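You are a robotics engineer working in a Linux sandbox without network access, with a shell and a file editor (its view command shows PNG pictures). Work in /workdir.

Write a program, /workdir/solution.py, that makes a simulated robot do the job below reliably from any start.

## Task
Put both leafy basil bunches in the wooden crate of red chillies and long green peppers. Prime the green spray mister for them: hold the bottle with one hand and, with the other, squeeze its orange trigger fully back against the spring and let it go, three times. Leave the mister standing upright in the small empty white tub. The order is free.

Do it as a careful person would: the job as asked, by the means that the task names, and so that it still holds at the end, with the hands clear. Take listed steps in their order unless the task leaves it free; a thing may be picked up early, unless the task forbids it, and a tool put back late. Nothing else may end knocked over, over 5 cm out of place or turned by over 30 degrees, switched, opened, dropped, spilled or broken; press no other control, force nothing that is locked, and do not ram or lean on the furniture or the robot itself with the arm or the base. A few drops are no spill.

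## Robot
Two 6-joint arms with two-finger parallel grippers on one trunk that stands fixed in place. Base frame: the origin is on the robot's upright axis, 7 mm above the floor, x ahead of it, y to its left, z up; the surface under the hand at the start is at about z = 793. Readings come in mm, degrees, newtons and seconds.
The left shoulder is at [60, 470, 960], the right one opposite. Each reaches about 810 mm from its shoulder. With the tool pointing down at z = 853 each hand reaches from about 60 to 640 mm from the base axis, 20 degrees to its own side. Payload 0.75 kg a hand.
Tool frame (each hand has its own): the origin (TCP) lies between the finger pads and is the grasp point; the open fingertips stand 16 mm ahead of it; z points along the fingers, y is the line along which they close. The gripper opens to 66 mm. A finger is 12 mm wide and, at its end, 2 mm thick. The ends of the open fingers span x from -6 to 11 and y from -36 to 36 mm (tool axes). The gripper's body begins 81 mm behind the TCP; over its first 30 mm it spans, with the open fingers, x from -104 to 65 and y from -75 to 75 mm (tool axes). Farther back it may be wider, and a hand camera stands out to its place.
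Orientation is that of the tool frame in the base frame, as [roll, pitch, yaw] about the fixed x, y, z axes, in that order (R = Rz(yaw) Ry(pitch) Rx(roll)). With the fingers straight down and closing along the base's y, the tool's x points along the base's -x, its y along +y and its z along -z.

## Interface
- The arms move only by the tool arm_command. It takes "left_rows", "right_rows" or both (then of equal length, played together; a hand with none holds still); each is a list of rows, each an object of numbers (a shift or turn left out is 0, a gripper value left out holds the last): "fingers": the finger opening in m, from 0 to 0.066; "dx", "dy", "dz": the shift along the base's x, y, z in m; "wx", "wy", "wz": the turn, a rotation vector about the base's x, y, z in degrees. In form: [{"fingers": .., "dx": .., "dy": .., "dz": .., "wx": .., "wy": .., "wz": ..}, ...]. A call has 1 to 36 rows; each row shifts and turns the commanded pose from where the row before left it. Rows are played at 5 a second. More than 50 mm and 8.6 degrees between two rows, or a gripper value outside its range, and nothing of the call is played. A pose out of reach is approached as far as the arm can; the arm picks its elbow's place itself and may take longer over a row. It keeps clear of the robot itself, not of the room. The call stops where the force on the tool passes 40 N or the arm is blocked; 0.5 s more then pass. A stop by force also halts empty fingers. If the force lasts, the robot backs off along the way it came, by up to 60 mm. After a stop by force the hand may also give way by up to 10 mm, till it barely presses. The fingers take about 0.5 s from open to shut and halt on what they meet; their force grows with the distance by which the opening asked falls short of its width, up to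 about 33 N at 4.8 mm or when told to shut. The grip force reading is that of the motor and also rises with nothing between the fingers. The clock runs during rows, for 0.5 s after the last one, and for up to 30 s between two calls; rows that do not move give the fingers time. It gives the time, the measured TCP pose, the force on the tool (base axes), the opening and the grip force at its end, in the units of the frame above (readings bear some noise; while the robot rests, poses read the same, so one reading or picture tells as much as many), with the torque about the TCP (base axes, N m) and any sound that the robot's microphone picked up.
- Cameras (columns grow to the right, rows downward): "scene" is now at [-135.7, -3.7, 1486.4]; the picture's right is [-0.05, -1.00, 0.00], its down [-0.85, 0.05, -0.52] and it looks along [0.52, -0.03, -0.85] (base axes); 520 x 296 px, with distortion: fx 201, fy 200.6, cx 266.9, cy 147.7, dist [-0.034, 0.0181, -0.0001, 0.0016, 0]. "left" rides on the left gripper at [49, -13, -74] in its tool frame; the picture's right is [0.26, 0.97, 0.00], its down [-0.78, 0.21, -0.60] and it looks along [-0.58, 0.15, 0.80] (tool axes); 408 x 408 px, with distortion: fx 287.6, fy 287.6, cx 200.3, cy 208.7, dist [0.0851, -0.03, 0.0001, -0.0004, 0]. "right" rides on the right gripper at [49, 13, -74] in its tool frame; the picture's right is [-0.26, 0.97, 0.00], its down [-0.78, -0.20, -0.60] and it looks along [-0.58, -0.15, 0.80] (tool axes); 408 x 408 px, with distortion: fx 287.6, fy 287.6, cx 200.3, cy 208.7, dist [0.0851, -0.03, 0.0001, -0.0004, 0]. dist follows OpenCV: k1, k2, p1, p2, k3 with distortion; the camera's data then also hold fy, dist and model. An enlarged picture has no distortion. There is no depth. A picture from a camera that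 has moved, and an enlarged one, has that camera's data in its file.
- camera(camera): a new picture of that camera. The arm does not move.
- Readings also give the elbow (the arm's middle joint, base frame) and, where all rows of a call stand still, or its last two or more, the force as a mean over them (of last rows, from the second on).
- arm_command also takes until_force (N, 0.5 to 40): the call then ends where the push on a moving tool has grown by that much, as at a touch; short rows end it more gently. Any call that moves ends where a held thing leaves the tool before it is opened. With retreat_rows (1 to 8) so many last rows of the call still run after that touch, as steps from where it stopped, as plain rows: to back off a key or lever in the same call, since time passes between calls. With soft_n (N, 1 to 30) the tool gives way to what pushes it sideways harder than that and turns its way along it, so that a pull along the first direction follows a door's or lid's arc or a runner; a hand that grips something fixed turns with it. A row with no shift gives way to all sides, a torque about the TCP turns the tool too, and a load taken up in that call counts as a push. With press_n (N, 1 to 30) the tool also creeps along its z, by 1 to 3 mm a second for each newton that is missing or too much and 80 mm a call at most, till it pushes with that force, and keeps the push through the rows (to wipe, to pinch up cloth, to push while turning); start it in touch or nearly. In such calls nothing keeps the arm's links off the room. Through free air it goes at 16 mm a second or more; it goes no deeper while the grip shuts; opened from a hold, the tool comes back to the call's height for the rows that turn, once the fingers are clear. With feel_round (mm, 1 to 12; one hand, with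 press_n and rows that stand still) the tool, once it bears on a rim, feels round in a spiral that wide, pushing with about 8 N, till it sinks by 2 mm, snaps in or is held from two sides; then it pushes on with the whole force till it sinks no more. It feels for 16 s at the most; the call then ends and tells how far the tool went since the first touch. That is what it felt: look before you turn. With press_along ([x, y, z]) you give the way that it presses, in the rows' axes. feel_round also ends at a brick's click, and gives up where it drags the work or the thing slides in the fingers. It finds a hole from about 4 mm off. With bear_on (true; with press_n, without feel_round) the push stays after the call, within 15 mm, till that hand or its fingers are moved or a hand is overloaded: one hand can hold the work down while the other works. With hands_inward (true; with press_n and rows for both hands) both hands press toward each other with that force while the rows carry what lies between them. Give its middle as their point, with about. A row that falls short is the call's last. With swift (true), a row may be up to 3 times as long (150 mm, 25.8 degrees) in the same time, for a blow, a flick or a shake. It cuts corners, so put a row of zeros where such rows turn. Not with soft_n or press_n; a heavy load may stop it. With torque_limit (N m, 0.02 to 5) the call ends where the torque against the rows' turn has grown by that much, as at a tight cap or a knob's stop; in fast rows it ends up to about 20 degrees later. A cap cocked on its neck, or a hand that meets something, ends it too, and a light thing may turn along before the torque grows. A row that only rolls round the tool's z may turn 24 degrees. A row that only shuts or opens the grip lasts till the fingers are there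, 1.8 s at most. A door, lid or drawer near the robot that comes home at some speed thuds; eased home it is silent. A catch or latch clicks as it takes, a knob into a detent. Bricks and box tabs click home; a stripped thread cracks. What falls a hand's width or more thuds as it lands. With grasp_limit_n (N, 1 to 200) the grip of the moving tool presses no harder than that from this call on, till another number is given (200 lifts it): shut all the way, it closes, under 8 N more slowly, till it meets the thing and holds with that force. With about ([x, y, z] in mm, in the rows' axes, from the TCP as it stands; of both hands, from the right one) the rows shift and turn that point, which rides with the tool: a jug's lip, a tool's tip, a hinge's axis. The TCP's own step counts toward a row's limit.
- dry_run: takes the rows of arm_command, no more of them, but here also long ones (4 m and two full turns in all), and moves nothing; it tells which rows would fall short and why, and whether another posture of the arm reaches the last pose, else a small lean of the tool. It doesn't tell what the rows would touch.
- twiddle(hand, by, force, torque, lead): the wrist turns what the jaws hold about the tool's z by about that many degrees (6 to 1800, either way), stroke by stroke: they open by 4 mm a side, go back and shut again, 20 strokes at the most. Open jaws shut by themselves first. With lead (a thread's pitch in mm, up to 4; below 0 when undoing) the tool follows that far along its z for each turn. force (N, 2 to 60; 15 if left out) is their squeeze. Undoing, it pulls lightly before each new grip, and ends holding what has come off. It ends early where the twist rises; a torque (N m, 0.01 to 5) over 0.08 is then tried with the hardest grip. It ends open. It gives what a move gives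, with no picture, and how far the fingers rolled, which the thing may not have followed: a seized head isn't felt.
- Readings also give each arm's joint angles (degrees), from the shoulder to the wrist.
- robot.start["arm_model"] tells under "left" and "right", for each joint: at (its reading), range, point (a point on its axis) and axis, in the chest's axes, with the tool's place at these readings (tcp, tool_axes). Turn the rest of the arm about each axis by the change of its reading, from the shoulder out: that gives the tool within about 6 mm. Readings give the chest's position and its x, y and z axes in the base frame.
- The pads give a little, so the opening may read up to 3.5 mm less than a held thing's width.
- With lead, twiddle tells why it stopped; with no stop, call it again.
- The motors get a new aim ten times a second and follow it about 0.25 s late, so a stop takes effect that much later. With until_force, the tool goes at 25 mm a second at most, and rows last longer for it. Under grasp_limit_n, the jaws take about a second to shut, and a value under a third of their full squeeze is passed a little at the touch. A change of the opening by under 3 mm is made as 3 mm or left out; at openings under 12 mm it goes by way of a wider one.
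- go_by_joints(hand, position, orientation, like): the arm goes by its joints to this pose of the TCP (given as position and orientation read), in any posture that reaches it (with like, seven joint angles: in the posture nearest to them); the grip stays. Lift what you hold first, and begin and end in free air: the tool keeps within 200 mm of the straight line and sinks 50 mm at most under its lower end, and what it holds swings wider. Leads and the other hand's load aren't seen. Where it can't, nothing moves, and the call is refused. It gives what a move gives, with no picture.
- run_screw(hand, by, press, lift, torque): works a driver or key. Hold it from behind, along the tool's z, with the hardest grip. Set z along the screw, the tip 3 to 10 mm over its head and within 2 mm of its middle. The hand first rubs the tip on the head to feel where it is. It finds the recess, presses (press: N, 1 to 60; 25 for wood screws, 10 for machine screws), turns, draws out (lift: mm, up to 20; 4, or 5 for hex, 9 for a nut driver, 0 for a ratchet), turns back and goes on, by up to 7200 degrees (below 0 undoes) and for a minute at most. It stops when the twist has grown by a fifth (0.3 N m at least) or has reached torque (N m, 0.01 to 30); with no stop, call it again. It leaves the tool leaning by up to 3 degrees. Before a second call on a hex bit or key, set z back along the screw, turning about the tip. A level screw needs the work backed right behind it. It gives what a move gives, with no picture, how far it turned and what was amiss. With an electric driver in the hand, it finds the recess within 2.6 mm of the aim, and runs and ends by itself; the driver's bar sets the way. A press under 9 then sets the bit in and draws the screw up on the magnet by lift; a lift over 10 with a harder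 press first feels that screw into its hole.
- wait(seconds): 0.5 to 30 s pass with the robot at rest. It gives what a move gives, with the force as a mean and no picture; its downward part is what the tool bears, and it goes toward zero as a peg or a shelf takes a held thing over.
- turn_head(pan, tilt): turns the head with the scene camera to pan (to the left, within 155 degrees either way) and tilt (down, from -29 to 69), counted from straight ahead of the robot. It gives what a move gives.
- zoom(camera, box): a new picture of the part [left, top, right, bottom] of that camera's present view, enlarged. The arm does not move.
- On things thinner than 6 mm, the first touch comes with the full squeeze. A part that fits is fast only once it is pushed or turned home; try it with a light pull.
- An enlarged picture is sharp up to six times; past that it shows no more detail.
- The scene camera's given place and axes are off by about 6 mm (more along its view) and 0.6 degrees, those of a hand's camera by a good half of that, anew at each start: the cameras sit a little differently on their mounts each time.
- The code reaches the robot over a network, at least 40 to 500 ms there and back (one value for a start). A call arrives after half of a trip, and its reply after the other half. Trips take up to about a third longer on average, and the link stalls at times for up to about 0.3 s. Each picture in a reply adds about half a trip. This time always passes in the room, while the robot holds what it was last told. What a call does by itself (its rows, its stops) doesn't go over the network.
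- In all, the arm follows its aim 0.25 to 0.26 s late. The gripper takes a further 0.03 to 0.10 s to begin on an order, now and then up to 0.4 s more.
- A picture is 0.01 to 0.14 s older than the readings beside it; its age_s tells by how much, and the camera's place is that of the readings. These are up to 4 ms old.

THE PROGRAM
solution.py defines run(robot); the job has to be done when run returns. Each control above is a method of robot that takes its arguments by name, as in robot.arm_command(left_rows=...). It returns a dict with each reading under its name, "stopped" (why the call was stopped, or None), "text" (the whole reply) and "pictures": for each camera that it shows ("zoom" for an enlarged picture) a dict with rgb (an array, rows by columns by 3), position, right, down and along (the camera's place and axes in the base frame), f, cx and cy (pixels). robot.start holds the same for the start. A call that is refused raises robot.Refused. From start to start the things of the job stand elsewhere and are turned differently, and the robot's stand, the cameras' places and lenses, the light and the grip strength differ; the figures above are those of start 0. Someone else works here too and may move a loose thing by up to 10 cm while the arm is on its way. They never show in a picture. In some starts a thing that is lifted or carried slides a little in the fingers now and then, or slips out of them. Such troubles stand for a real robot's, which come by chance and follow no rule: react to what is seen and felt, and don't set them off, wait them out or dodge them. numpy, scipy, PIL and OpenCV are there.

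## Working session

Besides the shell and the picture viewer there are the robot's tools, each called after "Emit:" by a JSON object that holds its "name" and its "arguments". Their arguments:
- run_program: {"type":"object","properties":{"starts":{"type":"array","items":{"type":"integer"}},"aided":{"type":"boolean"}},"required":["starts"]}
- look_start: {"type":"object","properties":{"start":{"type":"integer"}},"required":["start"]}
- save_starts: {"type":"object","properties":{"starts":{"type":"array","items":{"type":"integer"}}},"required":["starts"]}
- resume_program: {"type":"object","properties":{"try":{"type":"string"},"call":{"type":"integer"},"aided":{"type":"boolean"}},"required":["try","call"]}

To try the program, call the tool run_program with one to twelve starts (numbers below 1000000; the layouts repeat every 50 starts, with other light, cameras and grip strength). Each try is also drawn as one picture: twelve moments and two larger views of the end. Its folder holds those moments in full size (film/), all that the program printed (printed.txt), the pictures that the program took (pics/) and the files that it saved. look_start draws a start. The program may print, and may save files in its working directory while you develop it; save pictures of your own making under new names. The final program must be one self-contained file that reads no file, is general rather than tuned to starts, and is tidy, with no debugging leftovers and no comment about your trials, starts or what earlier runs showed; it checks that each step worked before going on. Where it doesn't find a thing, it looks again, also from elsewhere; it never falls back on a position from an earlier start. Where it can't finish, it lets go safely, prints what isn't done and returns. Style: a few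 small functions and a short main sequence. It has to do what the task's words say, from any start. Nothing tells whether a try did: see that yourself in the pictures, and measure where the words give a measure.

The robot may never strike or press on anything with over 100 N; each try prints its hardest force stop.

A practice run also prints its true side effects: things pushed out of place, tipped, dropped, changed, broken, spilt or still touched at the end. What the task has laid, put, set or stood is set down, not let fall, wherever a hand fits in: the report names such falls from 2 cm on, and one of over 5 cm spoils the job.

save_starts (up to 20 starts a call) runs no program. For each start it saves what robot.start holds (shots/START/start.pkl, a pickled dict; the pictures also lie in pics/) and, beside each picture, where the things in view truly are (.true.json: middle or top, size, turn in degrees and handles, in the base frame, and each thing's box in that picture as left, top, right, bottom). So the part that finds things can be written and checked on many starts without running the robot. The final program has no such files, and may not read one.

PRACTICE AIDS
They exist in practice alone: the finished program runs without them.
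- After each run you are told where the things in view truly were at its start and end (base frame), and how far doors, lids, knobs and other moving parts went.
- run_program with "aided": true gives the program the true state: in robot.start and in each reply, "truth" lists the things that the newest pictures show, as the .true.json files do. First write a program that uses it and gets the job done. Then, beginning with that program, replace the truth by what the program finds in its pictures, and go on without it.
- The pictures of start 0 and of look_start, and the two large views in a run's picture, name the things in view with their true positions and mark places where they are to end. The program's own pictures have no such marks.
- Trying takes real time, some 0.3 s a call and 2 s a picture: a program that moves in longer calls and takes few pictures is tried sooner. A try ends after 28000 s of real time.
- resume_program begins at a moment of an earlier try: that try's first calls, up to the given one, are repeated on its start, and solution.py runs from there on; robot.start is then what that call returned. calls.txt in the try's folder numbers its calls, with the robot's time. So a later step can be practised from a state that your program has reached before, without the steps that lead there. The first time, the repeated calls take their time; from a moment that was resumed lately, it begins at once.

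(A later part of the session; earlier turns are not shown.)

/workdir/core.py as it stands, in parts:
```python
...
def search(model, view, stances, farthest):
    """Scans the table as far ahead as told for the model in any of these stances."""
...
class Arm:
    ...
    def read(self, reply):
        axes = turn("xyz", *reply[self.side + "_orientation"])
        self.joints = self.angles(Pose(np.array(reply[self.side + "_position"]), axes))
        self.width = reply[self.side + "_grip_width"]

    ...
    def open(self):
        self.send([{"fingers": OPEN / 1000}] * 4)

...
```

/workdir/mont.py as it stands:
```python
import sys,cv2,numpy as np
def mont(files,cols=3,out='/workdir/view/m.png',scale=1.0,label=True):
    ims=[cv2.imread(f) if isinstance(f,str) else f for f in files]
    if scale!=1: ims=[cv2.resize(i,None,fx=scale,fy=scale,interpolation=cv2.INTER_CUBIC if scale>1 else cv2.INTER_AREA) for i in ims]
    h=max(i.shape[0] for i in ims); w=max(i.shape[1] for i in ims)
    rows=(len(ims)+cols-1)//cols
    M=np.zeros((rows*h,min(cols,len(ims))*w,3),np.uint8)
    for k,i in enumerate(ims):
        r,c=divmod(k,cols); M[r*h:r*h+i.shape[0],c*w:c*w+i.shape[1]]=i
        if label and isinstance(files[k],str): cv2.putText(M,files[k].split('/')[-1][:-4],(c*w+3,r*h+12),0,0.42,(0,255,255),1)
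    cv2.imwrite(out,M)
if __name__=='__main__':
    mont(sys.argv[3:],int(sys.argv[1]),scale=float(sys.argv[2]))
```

```bash
cd /workdir; cat mk.sh; cat dev.py; cat ed.py; cat tm.py; cat tf.py; cat tr.sh
```

```text
cat core.py dev.py > solution.py && python3 -c "import ast;ast.parse(open('solution.py').read())"


# ================= development hooks
import pickle as _pk, time as _tm, traceback as _tb
np.set_printoptions(precision=0, suppress=True, linewidth=200)
_L = dict(views=[], fits=[], moves=[], basil=[]); _T = {}; _S = dict(n=0, t=0); _out = open('trace.txt', 'w')
def _p(*a): print('[%d %.0fs]' % (_S['n'], _S['t']), *a, file=_out, flush=True)
def _note(r):
    for t in r.get('truth') or []:
        k = t['name']
        if k == 'basil bunch': k += str(int(t['size'][0]))
        if 'top' in t: k += ' top'
        if any(w in k for w in ('basil', 'mister', 'tub', 'chilli crate')): _T[k] = t
    _S['t'] = r.get('time_s', _S['t'])
    if 'left_ft_force' in r: _S['r'] = r
def _held(r, side):
    ts = [t for t in r.get('truth') or [] if t['name'] in ('basil bunch', 'water mister')]
    if ts and r[side + '_grip_width'] < 64:
        p = np.array(r[side + '_position']); t = min(ts, key=lambda t: np.linalg.norm((t['centre'] - p)[:2]))
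        _p('      held', t['name'][:5], p, (t['centre'] - p) @ turn('xyz', *r[side + '_orientation']), 'tilt', t['tilt'], 'foot', t['foot_top_z'][0], 'w', r[side + '_grip_width'])
class _R:
    def __init__(s, r): s.r = r; s.start = r.start; s.Refused = r.Refused; _note(r.start)
    def __getattr__(s, n):
        def f(**k):
            r = getattr(s.r, n)(**k); _S['n'] += 1; _note(r)
            for c, p in (r.get('pictures') or {}).items():
                p['id'] = len(_L['views']); _L['views'].append((_S['n'], k.get('camera'), p, dict(_T)))
            if n == 'arm_command': _held(r, 'left' if 'left_rows' in k else 'right')
            h = [l for l in r['text'].split('\n') if 'heard' in l or 'out of reach' in l]
            if h or r.get('stopped'): _p('   !!', h, r.get('stopped'))
            return r
        return f
_vi = View.__init__
def _v(s, p): _vi(s, p); s.id = p.get('id')
View.__init__ = _v
def _true(name):
    try:
        if name == 'mister':
            t = _T['water mister']; R = turn('z', t['yaw'] + 180)
            return Pose(np.array([*t['centre'][:2], t['foot_top_z'][0]]) - 10 * R[:, 0], R), t['tilt'], 360
        if name == 'tub':
            t = _T['small serving tub top']; return standing(*t['top'][:2], t['top'][2] - 3, t['yaw']), 0, 180
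        if name != 'crate': return _true('mister') if name == 'mister or tub' else None
        t = _T['chilli crate']; return standing(*t['centre'][:2], t['foot_top_z'][0], t['yaw'] + 93), 0, 180
    except KeyError: return None
_fit = fit; _last = []
def fit(model, view, guess, *a):
    r = _fit(model, view, guess, *a)
    if model.name == 'fingers': _S['cal'] = (np.round((r[0].at - guess.at) @ guess.axes, 1).tolist(), round(r[1], 2))
    else: _last.append(r)
    return r
_bf = best_fit
def best_fit(model, view, guesses, *a):
    _last.clear(); r = _bf(model, view, guesses, *a); pose, sc = max(_last, key=lambda f: f[1]); t = _true(model.name)
    if r is not None: pose = r
    cam = _L['views'][view.id][1]
    _p('   fit', model.name, cam, 'v%d' % view.id, '%.2f' % sc, pose.at, 'yaw %.0f tilt %.0f' % (pose.yaw, pose.tilt), 'moved', pose.at - guesses[0].at,
       *(('ERR', pose.at - t[0].at, '%.0f' % wrap(pose.yaw - t[0].yaw, t[2]), 'ttilt', t[1]) if t else ()), _S.get('cal') if cam != 'scene' else '')
    _L['fits'].append((view.id, model.name, tuple(pose), sc, (view.eye, view.axes), tuple(guesses[0]), a, [tuple(p) for p in model.parts])); return r
_ba = Table.basil
def _basil(s, view, *a):
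    r = _ba(s, view, *a); o = []
    for b in r:
        o += ['|', b.at, '%.0f' % b.yaw]
        ts = [t for k, t in _T.items() if 'basil' in k]
        if ts:
            t = min(ts, key=lambda t: np.linalg.norm(t['centre'][:2] - b.at[:2]))
            o += ['ERR', ((b.at - t['centre']) @ turn('z', t['yaw']))[:2], '%.0f' % wrap(b.yaw - t['yaw']), int(t['size'][0])]
    _p('   basil v%d' % view.id, *o); _L['basil'].append((view.id, [tuple(b) for b in r], (view.eye, view.axes))); return r
Table.basil = _basil
_fo = Arm.follow
def _follow(s, *w, **k):
    p0 = s.pose; h0 = s.heading
    try: _fo(s, *w, **k)
    finally: _L['moves'].append((_S['n'], s.side, tuple(p0), tuple(w[-1]), tuple(s.pose), s.angles(p0), s.angles(w[-1]), s.angles(s.pose), h0, s.heading, 'start' in k, s.width, _S['r'][s.side + '_ft_force'], _S['r'][s.side + '_ft_torque'], tuple(s.command)))
Arm.follow = _follow
def _wrap(owner, name, after=None):
    get = (lambda: globals()[name]) if owner is None else (lambda: getattr(owner, name))
    f = get()
    def g(*a, **k):
        if not after: _p(name)
        r = f(*a, **k)
        if after: _p('  ', name, *after(r, *a))
        return r
    g.__name__ = name
    if owner is None: globals()[name] = g
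    else: setattr(owner, name, g)
for _n in ('calibrate', 'move_basil', 'bring_mister', 'prime', 'stand_in_tub', 'stand_up', 'clear_mister'):
    if _n in globals(): _wrap(None, _n)
_wrap(Arm, 'shut', lambda r, s, *a: (s.side, 'w', s.width, s.pose.at, 'lean %.0f' % (180 - s.pose.tilt), 'q', s.angles(s.pose), _T.get('water mister trigger', {}).get('now') if s.side == 'left' and s.pose.tilt < 130 else ''))
_wrap(Arm, 'open', lambda r, s, *a: (s.side, s.pose.at))
_wrap(Arm, 'set_down', lambda r, s, *a: (r, s.pose.at, 'w', s.width))
_wrap(None, 'calibrate', lambda r, t: (t.left.skew.round(1).tolist(), t.right.skew.round(1).tolist(), t.head.misplaced, 'level err %.0f' % (t.level - _true('mister')[0].at[2])))
_wrap(Table, 'count_packed', lambda r, s, *a: (s.covers[-1], s.packed, 'level %.0f' % s.level))
_wrap(None, 'plan_carry', lambda r, t, *a: ('lean %.0f' % (180 - r[0].tilt), 'q', t.right.angles(r[1][0] @ r[0]), t.right.angles(r[1][-1] @ r[0]), r[1][8].at, r[1][-1].at, '%.0f' % r[1][-1].yaw))
_run = run
def run(robot):
    t0 = _tm.process_time()
    def pr(*a): _p('PRINT', *a); _bp(*a)
    import builtins; _bp = builtins.print
    globals()['print'] = lambda *a, **k: _bp(*a, **k) if k else pr(*a)
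    try: _run(_R(robot))
    except Exception: _p(_tb.format_exc()); _bp(_tb.format_exc()[-600:])
    finally:
        _p('END cpu %.0f' % (_tm.process_time() - t0)); _pk.dump(_L, open('log.pkl', 'wb'))
class Ed:
    def __init__(s,f='core.py'): s.f=f; s.t=open(f).read()
    def rep(s,a,b):
        assert s.t.count(a)==1,(s.t.count(a),a); s.t=s.t.replace(a,b)
    def span(s,a,b,new):
        assert s.t.count(a)==1,(s.t.count(a),a); i=s.t.index(a); j=s.t.index(b,i) if b else len(s.t); s.t=s.t[:i]+new+s.t[j:]
    def save(s): open(s.f,'w').write(s.t)
"""offline: mister plans on truth layouts (optionally with tub / mister displaced)"""
import sys,core
from tp import *
def plan(t,step):
    got={}
    core.carry_mister=lambda table,goals,tub=None: got.update(n=len(goals)) or got.update(p=core.plan_carry(table,goals))
    try: step(t)
    except Trouble as e: return None,'FAIL(%s goals)'%got.get('n')
    g,r=got['p']; e=r[-1].at_height(t.level)
    return e,'L%.0f h%.0f to %s %.0f b%.0f/%.0f'%(180-g.tilt,max(p.at[2] for p in r)-t.level,e.at[:2],e.yaw,t.right.angles(r[0]@g)[2],t.right.angles(r[-1]@g)[2])
def prime_ok(t):
    o=[]
    for arm,g,offs in (t.right,BOTTLE_GRIP,[(160,85),(70,0),(0,0)]),(t.left,trigger_grip(40),[(135,45),(75,0),(0,0)]),(t.left,trigger_grip(15),[(0,0)]):
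        P=[(t.mister@g).shifted(x=h,z=-b) for b,h in offs]
        o.append('%s%.0f b%.0f'%('' if all(arm.reaches(p) for p in P) else 'X' if all(arm.reaches(p,12) for p in P) else 'XXX',min(arm.clearance(p,t.things(but=t.mister)) for p in P),arm.angles(P[-1])[2]))
    return ' '.join(o)
if __name__=='__main__':
  seed=int(sys.argv[1]) if sys.argv[1:] else 0
  for s in range(40):
    t=table_of(s); t.loose=[]; rng=np.random.default_rng(seed*100+s); what=''
    while seed:
        what=rng.choice(['tub','mister']); a=rng.uniform(0,7); d=rng.uniform(30,100)*np.array([np.cos(a),np.sin(a),0]); old=getattr(t,what); setattr(t,what,old.moved(d))
        loc=t.crate.inverse().place(getattr(t,what).at)
        if -100<loc[0]<100 and clearance(t.mister.place(MISTER_BALLS[:,:3]),MISTER_BALLS[:,3],t.things(but=t.mister))>5 and clearance(t.tub.place(TUB.parts[0].corners),0,t.things(but=t.tub))>0: break
        setattr(t,what,old)
    what+=' pc%.0f'%priming_cost(t,t.mister); e,a=plan(t,core.bring_mister); b=c=''
    if e: t.mister=e; b=prime_ok(t)+' pc%.0f'%priming_cost(t,e); c=plan(t,core.stand_in_tub)[1]
    print(s,what,a,'|',b,'|',c)
"""offline: stand_up plans for random fallen misters"""
from tm import *
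import time
ok=n=0
for s in range(0,40):
    t=table_of(s); t.loose=[]; rng=np.random.default_rng(s); t.mister,_=plan(t,core.bring_mister); m=t.mister
    for k in range(200):
        t.mister=resting(m.at,rng.uniform(0,360),rng.choice([-90,90])); t.mister=t.mister.shifted(z=140).moved(np.append(rng.normal(0,20,2),0))
        if mister_room(t,t.mister)>0 and t.crate.inverse().place(t.mister.shifted(z=70).at)[0]>-125: break
    t0=time.time(); e,a=plan(t,core.stand_up); d=t.mister.axes[:,2]
    print(s,t.mister.shifted(z=147).at[:2],'dir %.0f'%np.degrees(np.arctan2(d[1],d[0])),a,'%.0fs'%(time.time()-t0))
# tr.sh RUN [grep pattern]
grep -E "${2:-.}" $(ls -d runs/*$1 | tail -1)/trace.txt | sed 's/\.\([] ]\)/\1/g; s/  */ /g; s/\[ /[/g; s/ttilt 0//; s/(the readings.*//' | cut -c1-170
```

```bash
cd /workdir && cat tp.py; cat mkres.py; cat sl2.py; cat sl3.py; cat cr.py; ls; ls runs | tail -30
```

```text
"""offline: plan_basil on truth layouts"""
import json,glob,pickle,types,sys
from core import *
np.set_printoptions(precision=0,suppress=True,linewidth=200)
def things(s):
    out={}
    for f in glob.glob(f'shots/{s}/pics/*.true.json'):
        for k,v in json.load(open(f)).items():
            if isinstance(v,list):
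                for t in v:
                    if isinstance(t,dict): out[t['name'],tuple(t.get('centre') or t.get('top'))]=t
    return list(out.values())
def table_of(s):
    T=things(s); g=lambda n:[t for t in T if t['name']==n]
    robot=types.SimpleNamespace(start=pickle.load(open(f'shots/{s}/start.pkl','rb')))
    t=Table(robot); c=g('chilli crate')[0]; t.level=z=c['foot_top_z'][0]
    t.crate=standing(*c['centre'][:2],z,c['yaw']+93); m=g('water mister')[0]; t.mister=standing(*m['centre'][:2],z,m['yaw']+180).shifted(-10)
    u=g('small serving tub')[0]; t.tub=standing(*(u.get('top') or u['centre'])[:2],z,u['yaw']); t.tomato=t.crate.shifted(69,-226)
    t.loose=[standing(*b['centre'][:2],z,b['yaw']).shifted(-20) for b in g('basil bunch')]; t.covers=[np.zeros(2)]
    return t
if __name__=='__main__':
  for s in range(40):
    t=table_of(s); o=[]
    for k in range(5):
        if not t.loose: break
        for b in sorted(t.loose,key=t.crate.distance):
            if p:=plan_basil(t,b): break
        else: o.append('NONE'); break
        arm,g=p; t.loose=[x for x in t.loose if x is not b]
        o.append('%s L%.0f/%.0f a%.0f b%.0f'%(arm.side[0],180-g.tilt,np.degrees(np.arcsin(abs(g.axes[2,1]))),wrap(g.yaw-b.yaw,180),arm.angles(g)[2]))
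        if P:=crate_places(t,arm):
            _,pe,up=(t.crate.axes@turn('x',10)).T; st=b.axes[:,0]@g.axes
            pl=max(P,key=lambda pose: np.sign(pe@pose.axes@st)+up@pose.axes@g.axes[2]); n=t.crate.inverse()@pl@g.inverse()@b
            t.covers.append(np.array([4000,0])); o[-1]+=' in(%d) y%.0f up%.0f roll%.0f b%.0f'%(len(P),n.yaw,np.degrees(np.arcsin(n.axes[2,0])),np.degrees(np.arcsin(n.axes[2,1])),arm.angles(pl)[2])
        else:
            pl=min(handover_places(t,b),key=lambda pose: abs(arm.angles(pose)[5])); n=pl@g.inverse()@b; t.loose.append(standing(*n.at[:2],t.level,n.yaw)); o[-1]+=' over %.0f'%n.yaw
    print(s,' | '.join(o))
"""mkres.py RUN strokes packed [extra.py]: solution.py for resume_program, with the calibration of that run"""
import sys,re,pickle,glob,os
run,strokes,packed=sys.argv[1:4]
line=[l for l in open(f'runs/{run}/trace.txt') if 'calibrate [' in l][0]
L,R,M=re.findall(r'\[([^]]*)\]',line)[1:4]; level=re.findall(r'level (\d+)',open(f'runs/{run}/trace.txt').read())[-1]
model=pickle.load(open('shots/0/start.pkl','rb'))['arm_model']
open('solution.py','w').write(open('core.py').read()+open('dev.py').read()+f'''
_ti = Table.__init__
def _before(table): pass
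def _init(s, robot):
    robot.start = dict(robot.start); robot.start["arm_model"] = {model!r}
    robot.start.update({{k: v for k, v in robot.wait(seconds=0.5).items() if k != "pictures"}})
    robot.start["pictures"] = {{c: robot.camera(camera=c)["pictures"][c] for c in ("left", "right")}}
    _ti(s, robot)
    s.left.skew, s.right.skew, s.head.misplaced = np.array([{L}]), np.array([{R}]), np.array([{",".join(M.split())}])
    s.level, s.calibrated, s.strokes, s.packed = {level}, True, {strokes}, {packed}
    _before(s)
Table.__init__ = _init
'''+(open(sys.argv[4]).read() if sys.argv[4:] else ''))
"""slide of the mister along its axis during each carry"""
import glob,re,sys,numpy as np
for f in sorted(glob.glob('runs/%s_*/trace.txt'%sys.argv[1])):
    o=[];cur=None;last=None
    for l in open(f):
        if 'held water' in l:
            n=[float(x) for x in re.findall(r'-?\d+\.?\d*',l.split('held water')[1])]; last=n
            if cur is not None: cur.append(n)
        if 'shut right' in l and last and last[-1]<30: cur=[last]
        if 'open right' in l and cur:
            a=np.array(cur); s=(a[:,2]-a[:,7])-(a[0,2]-a[0,7]); cur=None
            if len(s)>1 and (s.max()>11 or s[1]>5): o.append((s[1:7].astype(int).tolist(),'tilt',int(a[:,6].max()),'w',a[-1,-1]))
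    if o: print(f[5:-10],*o)
"""basil: width and tilt through each carry"""
import glob,re,sys,numpy as np
k=0
for f in sorted(sum((glob.glob('runs/%s_*/trace.txt'%a) for a in sys.argv[1:]),[])):
    cur=None;last=None
    for l in open(f):
        if 'held basil' in l:
            last=[float(x) for x in re.findall(r'-?\d+\.?\d*',l.split('held basil')[1])]
            if cur is not None: cur.append(last)
        elif ' shut ' in l and last and abs(last[5])<30 and last[-1]<63: cur=[last]
        elif ' open ' in l and cur:
            a=np.array(cur); cur=last=None; k+=1
            if abs(a[:-1,-1]-a[0,-1]).max()>2.5 or a[1,6]>15 or abs(a[1,3:6]-a[0,3:6]).max()>6: print(f[5:-10],a[0,3:6].astype(int),'dz',(a[1:,5]-a[0,5]).astype(int),'tilt',a[1:,6].astype(int),'w',a[:,-1].round().astype(int))
print(k)
"""when the crate moved"""
import pickle,glob,sys,numpy as np
for f in sorted(glob.glob('runs/%s_*/log.pkl'%sys.argv[1])):
    V=pickle.load(open(f,'rb'))['views']; o=[]
    for a,b in zip(V,V[1:]):
        for k in 'chilli crate','small serving tub top':
          if k in a[3]:
            d=np.subtract(*(x[3][k].get('top') or x[3][k]['centre'] for x in (b,a)))
            if np.linalg.norm(d)>1.5: o.append((k[:6],a[0],b[0],d.tolist()))
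    if o: print(f[5:-8],o)
ba.py
cam.py
chg.py
core.py
core_v1.py
core_v2.py
core_v3.py
core_v4.py
core_v5.py
cr.py
dev.py
dq.py
e1.py
ed.py
exp1.py
exp2.py
exp3.py
exp7.py
exp8.py
exp_free.py
exp_letgo.py
gm.pkl
kin.py
lib0.py
mdl.py
mk.sh
mkres.py
mont.py
mv.py
mvd.py
o8.txt
peek.py
peek2.py
pics
pp.sh
runs
sg.py
shots
show.py
sl.py
sl2.py
sl3.py
solution.py
start0
t1.py
t2.py
t3.py
t4.py
t5.py
t6.py
tb.py
tb2.py
tc.py
tcr.py
tf.py
tm.py
tools_list.py
tp.py
tq.py
tq2.py
tr.sh
trace.txt
truth.py
view
vis.py
x_drop.py
037_start30
037_start31
038_start15
038_start31
038_start32
038_start35
038_start37
038_start38
038_start57
038_start59
038_start66
038_start72
038_start76
038_start78
039_start22
040_start32
041_start35
042_start38
043_start108
043_start119
043_start120
043_start121
043_start123
043_start124
043_start127
043_start129
043_start133
043_start134
043_start136
043_start139
```

```bash
cd /workdir && grep -h -B2 -A2 "can't take" runs/*/trace.txt | cut -c1-330 | head -50; grep -l "can't take" runs/*/trace.txt
```

```text
[18 392s]       held water [ 412. -187. 1029.] [12.  2. 99.] tilt 27 foot 820.0 w 23.8
[19 394s]       held water [ 410. -185. 1036.] [12.  2. 99.] tilt 29 foot 829.0 w 23.8
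[20 396s]    !! ["right hand out of reach, approached as far as the arm can: row 1 (row 1: the arm can't take that pose from this posture; short by 0.0 mm and 3.0 degrees)"] None
[20 396s] Traceback (most recent call last):
  File "solution.py", line 1103, in run
--
[173 326s]    !! ['heard: click'] None
[173 326s]    shut left w 45.8 [ 389. -107.  957.] lean 72 q [-74.  58.  52.  81.  54.  76.] 20.0
[174 328s]    !! ["left hand out of reach, approached as far as the arm can: row 1 (row 1: the arm can't take that pose from this posture; short by 0.0 mm and 4.0 degrees)"] None
[174 328s] PRINT Looking again: the left arm fell short
[182 348s]    open right [ 384. -124.  907.]
--
[75 171s]       held basil [379.  68. 927.] [-20.  -2.  -6.] tilt 28 foot 875.0 w 29.8
[76 174s]       held basil [390.  72. 899.] [ -4.   3. -24.] tilt 30 foot 859.0 w 31.6
[77 176s]    !! ["left hand out of reach, approached as far as the arm can: row 1 (row 1: the arm can't take that pose from this posture; short by 0.0 mm and 3.0 degrees)"] None
[77 176s] PRINT Looking again: the left arm fell short
[86 192s]    fit crate scene v21 0.35 [343. 188. 801.] yaw 5 tilt 0 moved [ 3. 42.  0.] ERR [ 1. -3. -3.] -0 ttilt 0 
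--
[219 408s]    !! ['heard: click'] None
[219 408s]    shut left w 43.4 [298. -81. 956.] lean 69 q [-83.  49.  67.  80.  60.  69.] 20.0
[220 410s]    !! ["left hand out of reach, approached as far as the arm can: row 1 (row 1: the arm can't take that pose from this posture; short by 0.0 mm and 3.0 degrees)"] None
[220 410s] PRINT Looking again: the left arm fell short
[229 428s]    open right [304. -99. 919.]
runs/042_start38/trace.txt
runs/043_start124/trace.txt
runs/043_start127/trace.txt
runs/043_start139/trace.txt
```

```bash
cd /workdir && sh tr.sh 043_start119 | sed -n '/bring_mister/,$p' | head -70
```

```text
[131 251s] bring_mister
[131 251s] plan_carry lean 0 q [41 -6 104 -0 82 -24] [58 30 60 0 90 148] [283 -192 815] [303 -87 815] 90
[134 257s] fit mister right v27 0.57 [263 -296 792] yaw -115 tilt 1 moved [-0 0 -2] ERR [-6 -4 1] 0  ([-0.4, 1.7, 0.3], 0.43)
[138 262s] fit mister right v28 0.63 [262 -296 792] yaw -115 tilt 1 moved [-0 -0 0] ERR [-6 -4 1] 0  ([-0.5, 1.8, 0.5], 0.41)
[142 268s] held water [266 -288 998] [13 -4 94] tilt 0 foot 791.0 w 23.7
[142 268s] shut right w 23.7 [266 -292 998] lean 1 q [41 -3 106 -0 78 -25] 
[143 269s] held water [265 -289 1023] [13 -4 119] tilt 0 foot 791.0 w 23.6
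[144 277s] held water [290 -138 1015] [2 -40 112] tilt 22 foot 786.0 w 26.7
[145 280s] held water [299 -80 1011] [-37 -30 111] tilt 32 foot 775.0 w 25.2
[146 280s] fit mister scene v29 0.32 [297 -162 785] yaw 94 tilt 21 moved [-5 -71 -18] ERR [28 -34 10] 2 ttilt 32 
[147 285s] held water [305 -91 1026] [-53 -20 109] tilt 19 foot 781.0 w 24.3
[148 286s] held water [303 -91 1027] [-56 -20 108] tilt 19 foot 781.0 w 24.2
[149 286s] fit mister scene v30 0.13 [314 -73 781] yaw 86 tilt 10 moved [2 -46 -48] ERR [31 41 0] -1 ttilt 19 
[150 295s] held water [290 -145 1027] [5 -7 123] tilt 1 foot 791.0 w 23.7
[151 303s] held water [275 -223 1028] [13 3 123] tilt 7 foot 790.0 w 23.7
[152 311s] held water [274 -287 1018] [4 20 113] tilt 16 foot 783.0 w 26.4
[152 311s] !! [] stopped in row 35 (right hand): the force on the tool passed its limit at 40 N 
[152 311s] PRINT Looking again: stopped in row 35 (right hand): the force on the tool passed its limit at 40 N 
[153 313s] open right [273 -291 1017]
[159 323s] fit crate scene v31 0.46 [352 237 794] yaw 4 tilt 0 moved [-0 -0 0] ERR [-7 7 3] 1  
[159 323s] fit mister scene v31 0.01 [258 -300 793] yaw -116 tilt 0 moved [-5 -4 -0] ERR [-142 40 16] 11 ttilt 95 
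[159 323s] fit mister scene v31 0.33 [326 -295 794] yaw -122 tilt 1 moved [2 -3 0] ERR [-74 45 17] 5 ttilt 95 
[159 323s] fit tub scene v31 0.53 [446 -172 794] yaw 90 tilt 0 moved [-0 0 0] ERR [-4 -2 3] 0  
[159 323s] fit tomato scene v31 0.66 [434 6 793] yaw 6 tilt 0 moved [-0 -0 0] 
[159 323s] basil v31
[160 323s] count_packed [3870 4383] 2 level 793
[160 323s] bring_mister
[160 323s] plan_carry lean 0 q [33 4 94 -0 82 -24] [58 30 60 0 90 148] [314 -191 815] [303 -87 815] 90
[163 332s] fit mister right v33 0.25 [324 -289 786] yaw -127 tilt 3 moved [-3 6 -7] ERR [-77 51 9] 0 ttilt 95 ([-0.1, 2.0, -0.1], 0.42)
[163 332s] PRINT Looking again: the mister is not where it was
[166 339s] fit crate scene v34 0.47 [352 237 794] yaw 4 tilt 0 moved [0 0 0] ERR [-7 7 3] 1  
[166 339s] fit mister scene v34 0.33 [326 -295 794] yaw -122 tilt 1 moved [-0 0 0] ERR [-74 45 17] 5 ttilt 95 
[166 339s] fit tub scene v34 0.53 [446 -172 794] yaw 90 tilt 0 moved [0 -0 0] ERR [-4 -2 3] 0  
[166 339s] fit tomato scene v34 0.65 [434 6 793] yaw 6 tilt 0 moved [0 -0 0] 
[166 339s] basil v34
[167 339s] count_packed [3888 4410] 2 level 793
[167 339s] bring_mister
[167 339s] plan_carry lean 0 q [33 4 94 -0 82 -24] [58 30 60 0 90 148] [314 -191 815] [303 -87 815] 90
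[170 345s] fit mister right v36 0.25 [323 -289 784] yaw -127 tilt 3 moved [-3 6 -9] ERR [-77 51 7] 0 ttilt 95 ([-0.4, 1.6, 0.0], 0.42)
[170 345s] PRINT Looking again: the mister is not where it was
[173 351s] fit crate scene v37 0.46 [353 237 793] yaw 4 tilt 0 moved [0 0 0] ERR [-6 7 2] 1  
[173 351s] fit mister scene v37 0.33 [326 -295 794] yaw -122 tilt 1 moved [-0 0 0] ERR [-74 45 17] 5 ttilt 95 
[173 351s] fit tub scene v37 0.53 [446 -172 794] yaw 90 tilt 0 moved [-0 0 0] ERR [-4 -2 3] 0  
[173 351s] fit tomato scene v37 0.66 [434 6 793] yaw 6 tilt 0 moved [-0 0 0] 
[173 351s] basil v37
[174 351s] count_packed [3834 4401] 2 level 793
[174 351s] bring_mister
[174 351s] plan_carry lean 0 q [33 4 94 -0 82 -24] [56 27 65 0 88 146] [315 -201 815] [304 -107 815] 90
[177 357s] fit mister right v39 0.26 [323 -288 786] yaw -127 tilt 3 moved [-3 6 -8] ERR [-77 52 9] -0 ttilt 95 ([-0.4, 2.0, -0.5], 0.41)
[177 357s] PRINT Looking again: the mister is not where it was
[180 363s] fit crate scene v40 0.47 [353 237 794] yaw 4 tilt 0 moved [0 -0 0] ERR [-6 7 3] 1  
[180 363s] fit mister scene v40 0.33 [326 -295 794] yaw -122 tilt 1 moved [0 -0 0] ERR [-74 45 17] 5 ttilt 95 
[180 363s] fit tub scene v40 0.52 [446 -172 794] yaw 90 tilt 0 moved [-0 0 1] ERR [-4 -2 3] 0  
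[180 363s] fit tomato scene v40 0.66 [434 6 793] yaw 6 tilt 0 moved [0 -0 0] 
[180 363s] basil v40
[181 363s] count_packed [3852 4410] 2 level 793
[181 363s] bring_mister
[181 363s] plan_carry lean 0 q [33 4 94 0 82 -24] [58 30 60 -0 90 148] [314 -191 815] [303 -87 815] 90
[184 369s] fit mister right v42 0.25 [323 -289 786] yaw -127 tilt 3 moved [-3 6 -7] ERR [-77 51 9] 0 ttilt 95 ([-0.8, 1.3, 1.6], 0.4)
[184 369s] PRINT Looking again: the mister is not where it was
[186 376s] PRINT Not done: three squeezes of the trigger, the mister upright in the tub
[186 376s] END cpu 38
```

```bash
cd /workdir; cat tb2.py; sh tr.sh 043_start127 | grep -v "fit \(crate\|tub\|tomato\|mister\)" | sed -n 1,60p; cat show.py
```

```text
import pickle,sys
from core import *
import core
from mont import mont
def new(points, green):
    found, unclaimed = [], green
    while len(found) < 6 and (density := cv2.GaussianBlur(unclaimed.astype(float), (0, 0), 5)).max() > 0.6:
        away = np.linalg.norm(points - points.reshape(-1, 3)[density.argmax()], axis=-1)
        found.append(bunch_pose(points[unclaimed & (away < 42)]))
        unclaimed = unclaimed & (away > 45)
    for length in (45, 55, 65, 75, 85, 85):
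        reach = [np.linalg.norm(pose.inverse().place(points) / (length, 42, 1), axis=-1) for pose in found]
        patches = [points[green & (own < 1) & (own <= np.min(reach, axis=0))] for own in reach]
        found = [bunch_pose(patch) for patch in patches if len(patch)]
    return found
G=pickle.load(open('gm.pkl','rb'))
for fn in (core.bunches,new):
    bad=[];ims=[]
    for name,pts,g,b in G:
        b=[Pose(*p) for p in b]; r=fn(pts,g)
        ok=len(r)==len(b) or (' l' in name or ' r' in name) and 0<len(r)<len(b)
        for p in r:
            t=min(b,key=p.distance); e=t.inverse().place(p.at)
            ok&= abs(e[0]+15)<25 and abs(e[1])<25 and abs(wrap(p.yaw-t.yaw,180))<30
        if not ok:
            bad.append(name); im=np.dstack([g*200]*3).astype(np.uint8); im=cv2.resize(im,None,fx=2,fy=2,interpolation=0)
            def px(q):
                i=np.unravel_index(np.linalg.norm((pts-q)[...,:2],axis=-1).argmin(),g.shape); return int(2*i[1]),int(2*i[0])
            for ps,col in((r,(0,0,255)),(b,(255,0,0))):
                for p in ps: cv2.line(im,px(p.place((-50,0,0))),px(p.place((50,0,0))),col,1)
            im=im[150:450].copy(); cv2.putText(im,name,(3,14),0,.5,(0,255,255),1); ims.append(im)
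    print(len(bad),bad)
mont(ims[:24],6)
[7 9s] basil v1 | [286 -176 800] -98 ERR [-27 -6] -6 112 | [270 -89 800] -2 ERR [-18 13] -3 113
[8 9s] count_packed [990 234] 0 level 800
[8 9s] calibrate
[30 70s] calibrate [0.7, -0.4, -0.0, -1.4, 1.3, 0.9] [-0.6, 0.0, 0.2, -0.5, 0.3, -2.4] [-1 -19 0] level err -3
[31 70s] basil v9 | [285 -194 801] -100 ERR [-9 -7] -8 112 | [269 -107 801] -2 ERR [-21 -5] -3 113
[32 70s] count_packed [900 207] 0 level 801
[32 70s] move_basil
[35 87s] basil v11 | [272 -104 801] -4 ERR [-17 -2] -5 113 | [296 -167 801] -43 ERR [-36 4] 49 112
[38 90s] basil v12 | [279 -123 801] -55 ERR [-10 -21] -56 113
[38 90s] PRINT Looking again: the basil is not where it was
[45 104s] basil v13 | [285 -194 801] -100 ERR [-9 -7] -8 112 | [269 -107 801] -1 ERR [-20 -5] -2 113
[46 104s] count_packed [882 207] 0 level 801
[46 104s] move_basil
[49 114s] basil v15 | [275 -130 801] -70 ERR [-14 -28] -71 113
[52 118s] basil v16 | [270 -110 801] -4 ERR [-19 -7] -5 113 | [292 -175 801] -16 ERR [-28 -0] 76 112
[52 118s] PRINT Looking again: the basil is not where it was
[58 131s] basil v17 | [285 -194 801] -100 ERR [-9 -7] -8 112 | [269 -107 801] -1 ERR [-20 -5] -2 113
[59 131s] count_packed [882 207] 0 level 801
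[59 131s] move_basil
[63 147s] basil v19 | [278 -101 801] 4 ERR [-11 2] 3 113 | [294 -178 801] -97 ERR [-26 2] -5 112
[67 151s] basil v20 | [273 -99 801] 6 ERR [-16 3] 5 113 | [296 -175 801] -101 ERR [-29 4] -9 112
[72 161s] held basil [287 -105 826] [-6 -1 -18] tilt 2 foot 803.0 w 41.9
[72 161s] shut left w 41.9 [290 -100 828] lean 16 q [-71 65 39 9 63 124] 
[73 164s] held basil [287 -104 909] [-28 -8 39] tilt 105 foot 796.0 w 32.5
[74 165s] held basil [289 -104 921] [-28 -7 40] tilt 107 foot 806.0 w 31.9
[75 171s] held basil [379 68 927] [-20 -2 -6] tilt 28 foot 875.0 w 29.8
[76 174s] held basil [390 72 899] [-4 3 -24] tilt 30 foot 859.0 w 31.6
[77 176s] !! ["left hand out of reach, approached as far as the arm can: row 1 (row 1: the arm can't take that pose from this posture; short by 0.0 mm and 3.0 degrees)"] 
[77 176s] PRINT Looking again: the left arm fell short
[86 192s] basil v21 | [284 -194 801] -99 ERR [-9 -7] -7 112 | [470 19 801] 79 ERR [-25 -85] -2 113 | [432 25 801] 40 ERR [-25 -47] -41 113
[87 192s] count_packed [3861 657] 1 level 801
[87 192s] move_basil
[90 206s] basil v23 | [292 -193 801] -99 ERR [-10 1] -7 112
[92 208s] basil v24 | [293 -192 801] -101 ERR [-11 2] -9 112
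[97 218s] held basil [287 -201 824] [2 -3 -8] tilt 0 foot 804.0 w 50.5
[97 218s] shut right w 50.5 [289 -207 823] lean 8 q [48 31 102 1 56 -32] 
[98 220s] held basil [286 -202 925] [2 -3 -8] tilt 0 foot 905.0 w 50.5
[99 229s] held basil [301 67 919] [-2 -2 -9] tilt 10 foot 894.0 w 48.7
[100 231s] held basil [302 113 917] [-1 -1 -9] tilt 11 foot 885.0 w 48.7
[101 233s] held basil [301 119 878] [-3 -3 -5] tilt 47 foot 819.0 w 47.4
[102 235s] open right [308 114 875]
[104 242s] held basil [294 121 944] [-28 -6 71] tilt 52 foot 803.0 w 32.9
[104 242s] shut right w 32.9 [301 116 941] lean 22 q [68 58 31 -0 69 152] 
[105 244s] open right [301 116 941]
[111 257s] basil v25 | [451 22 801] 178 ERR [-25 -66] 97 113
[112 257s] count_packed [3627 4869] 2 level 801
[112 257s] move_basil
[112 257s] clear_mister
[112 257s] PRINT Looking again: no hand gets at the basil
[113 257s] basil v27 | [470 19 801] 80 ERR [-25 -85] -1 113 | [432 25 801] 40 ERR [-25 -47] -41 113
[114 257s] count_packed [3627 4842] 2 level 801
[114 257s] move_basil
[114 257s] clear_mister
[114 257s] PRINT Looking again: no hand gets at the basil
[115 257s] basil v29 | [451 22 801] 178 ERR [-25 -66] 97 113
[116 257s] count_packed [3654 4842] 2 level 801
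[116 257s] move_basil
[116 257s] clear_mister
[116 257s] PRINT Looking again: no hand gets at the basil
[117 257s] basil v31 | [451 22 801] 178 ERR [-25 -66] 97 113
"""show.py RUN [view ids]: draw the fits of a run"""
import sys,pickle,glob
from core import *
from mont import mont
MOD=dict(mister=MISTER,tub=TUB,crate=CRATE)
def draw(view,model,pose,im):
    for c,p,n in outline(model,pose,view,2):
        for u in view.pixels(pose.place(p)):
            if abs(u).max()<5000: cv2.circle(im,tuple((u*16).round().astype(int)),12,[(255,0,255),(255,255,0),(0,0,255),(0,255,255),(0,255,0),(255,0,0),(0,0,255)][c],-1,cv2.LINE_AA,4)
def load(run): return pickle.load(open(sorted(glob.glob(f'/workdir/runs/*{run}/log.pkl'))[-1],'rb'))
def pic(L,i):
    n,c,p,T=L['views'][i]; v=View(p); im=np.ascontiguousarray(v.rgb[...,::-1])
    for f in L['fits']:
        if f[0]==i: v.eye,v.axes=f[4]; draw(v,Model('',0,[Part(*p) for p in f[7]]),Pose(*f[2]),im)
    for j,bs,eye in L['basil']:
        if j==i:
            v.eye,v.axes=eye
            for b in bs:
                b=Pose(*b).raised(33)
                for a in ((50,0,0),(0,33,0)):
                    u=v.pixels(b.place([a,-np.array(a)])).astype(int); cv2.line(im,tuple(u[0]),tuple(u[1]),(0,0,255),1); a[0] and cv2.circle(im,tuple(u[0]),4,(0,0,255),1)
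    cv2.putText(im,f'v{i} #{n} {c}',(3,14),0,.5,(0,255,255),1); return im
if __name__=='__main__':
    L=load(sys.argv[1]); a=sys.argv[2:]
    ids=[i for i,v in enumerate(L['views']) if (v[1]=='scene')==(a[0]=='scene')] if a[0] in('hand','scene') else [int(x) for x in a]
    ims=[pic(L,i) for i in ids]; w=max(i.shape[1] for i in ims); cols=min(len(ims),3 if len(ims)<7 else 4 if len(ims)<13 else 6)
    mont(ims,cols,scale=min(1,1500/cols/w))
```

```bash
cd /workdir && python3 - <<'E'
import glob,re,numpy as np
rows=[]
for f in sorted(glob.glob('runs/03[78]_*/trace.txt')+glob.glob('runs/043_*/trace.txt')+glob.glob('runs/025_*/trace.txt')):
    L=open(f).read().split('\n')
    for i,l in enumerate(L):
        if 'fit mister scene' in l and ('fit crate' in L[i-1] or 'fit crate' in L[i-2]) and 'fit tub' in L[i+1]:
            sc=float(re.search(r'v\d+ (\S+)',l).group(1)); rows.append((sc,f[5:-10],l[:110]))
rows.sort()
print(len(rows))
for r in rows[:16]: print(r)
E
for r in 025 037 038 043; do python3 sl2.py $r; done
```

```text
381
(0.33, '043_start119', '[159 323s]    fit mister scene v31 0.33 [ 326. -295.  794.] yaw -122 tilt 1 moved [ 2. -3.  0.] ERR [-74.  45.')
(0.33, '043_start119', '[166 339s]    fit mister scene v34 0.33 [ 326. -295.  794.] yaw -122 tilt 1 moved [-0.  0.  0.] ERR [-74.  45.')
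(0.33, '043_start119', '[173 351s]    fit mister scene v37 0.33 [ 326. -295.  794.] yaw -122 tilt 1 moved [-0.  0.  0.] ERR [-74.  45.')
(0.33, '043_start119', '[180 363s]    fit mister scene v40 0.33 [ 326. -295.  794.] yaw -122 tilt 1 moved [ 0. -0.  0.] ERR [-74.  45.')
(0.37, '038_start38', '[208 421s]    fit mister scene v35 0.37 [ 499. -123.  812.] yaw 4 tilt 0 moved [-4.  1. -0.] ERR [ 9. -4.  1.]')
(0.41, '043_start123', '[247 455s]    fit mister scene v39 0.41 [593. -79. 793.] yaw 4 tilt 0 moved [ 4. -3. -0.] ERR [ 4. -3. -3.] -1')
(0.42, '038_start31', '[202 424s]    fit mister scene v34 0.42 [ 462. -119.  797.] yaw 6 tilt 0 moved [ 3. -3. -0.] ERR [ 5. -4. -1.]')
(0.42, '043_start121', '[231 425s]    fit mister scene v39 0.42 [ 535. -181.  795.] yaw -19 tilt 0 moved [-16.   7.  -0.] ERR [14. -2.')
(0.43, '037_start25', '[244 446s]    fit mister scene v44 0.43 [530. -51. 806.] yaw 86 tilt 0 moved [0. 1. 1.] ERR [14.  3. -2.] 1 tt')
(0.43, '038_start35', '[197 384s]    fit mister scene v35 0.43 [499. -31. 803.] yaw 95 tilt 0 moved [ 1. -3.  1.] ERR [18.  4. -6.] 0')
(0.43, '038_start38', '[174 360s]    fit mister scene v30 0.43 [357. -98. 812.] yaw 90 tilt 1 moved [1. 2. 0.] ERR [ 1. -0.  4.] 0 tt')
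(0.43, '038_start78', '[234 460s]    fit mister scene v39 0.43 [546. -87. 807.] yaw 83 tilt 0 moved [ 1. -3.  0.] ERR [ 8. -6. -6.] 1')
(0.44, '038_start15', '[202 403s]    fit mister scene v36 0.44 [510. -27. 804.] yaw -3 tilt 0 moved [-17.   1.  -1.] ERR [17. -1. -7.')
(0.44, '038_start37', '[204 373s]    fit mister scene v35 0.44 [ 498. -117.  798.] yaw 80 tilt 0 moved [-0. -1.  0.] ERR [15.  2. -1.')
(0.44, '038_start38', '[118 247s]    fit mister scene v23 0.44 [ 356. -100.  812.] yaw 91 tilt 1 moved [ 5. -0.  0.] ERR [ 2. -0.  4.')
(0.44, '038_start57', '[213 368s]    fit mister scene v35 0.44 [ 444. -234.  799.] yaw 86 tilt 0 moved [0. 2. 0.] ERR [ 4.  2. -1.] 0')
025_start3 ([0, 26, 26, 26, 26, 25], 'tilt', 1, 'w', np.float64(23.8))
025_start6 ([16, 20, 20, 20, 20], 'tilt', 2, 'w', np.float64(23.8))
037_start15 ([1, 0, 17, 22, 22, 18], 'tilt', 2, 'w', np.float64(23.7)) ([2, 1, 18, 24, 23, 19], 'tilt', 2, 'w', np.float64(23.7)) ([1, 1, 18, 23, 22, 23], 'tilt', 3, 'w', np.float64(23.7)) ([1, 1, 18, 23, 22, 19], 'tilt', 3, 'w', np.float64(23.7)) ([0, 1, 18, 24, 23, 23], 'tilt', 2, 'w', np.float64(23.7))
037_start22 ([100], 'tilt', 95, 'w', np.float64(0.0))
038_start15 ([1, 1, 18, 25, 23, 24], 'tilt', 5, 'w', np.float64(23.7))
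038_start37 ([15, 17, 17, 16, 16, 16], 'tilt', 3, 'w', np.float64(23.8))
038_start66 ([21, 25, 25, 25, 25, 25], 'tilt', 3, 'w', np.float64(23.7))
038_start72 ([52], 'tilt', 0, 'w', np.float64(0.0))
043_start119 ([25, 22, 29, 38, 39, 29], 'tilt', 32, 'w', np.float64(26.4))
043_start124 ([1, 2, 1, 36], 'tilt', 1, 'w', np.float64(0.0))
043_start129 ([1, 28, 29, 29, 28, 28], 'tilt', 5, 'w', np.float64(23.8))
```

```bash
cd /workdir && python3 sl3.py 025 037 038 043 | cut -c1-170; python3 show.py 043_start127 9 11 12 15 16 21
```

```text
025_start10 [-1  1 -5] dz [65] tilt [0] w [57 36]
037_start10 [-2  0 -2] dz [17 17 16 10] tilt [ 0  0  9 11] w [55 53 53 51 48]
037_start14 [ 26  11 -15] dz [3 4 5 4] tilt [ 5  5 16 17] w [62 57 57 57 57]
037_start18 [  5  -4 -17] dz [43] tilt [0] w [47 27]
037_start31 [27 14 -7] dz [8 8 8] tilt [ 7 12 12] w [61 57 57 57]
043_start119 [ -6  11 -14] dz [71] tilt [0] w [50 30]
043_start119 [ -8  13 -17] dz [-2  7  6] tilt [24 36 25] w [51 51 51 49]
043_start124 [-8  0 -1] dz [ 1  0 -1 -3] tilt [ 5  6  8 14] w [55 52 52 52 51]
043_start139 [  3   7 -13] dz [71] tilt [87] w [47 27]
113
```

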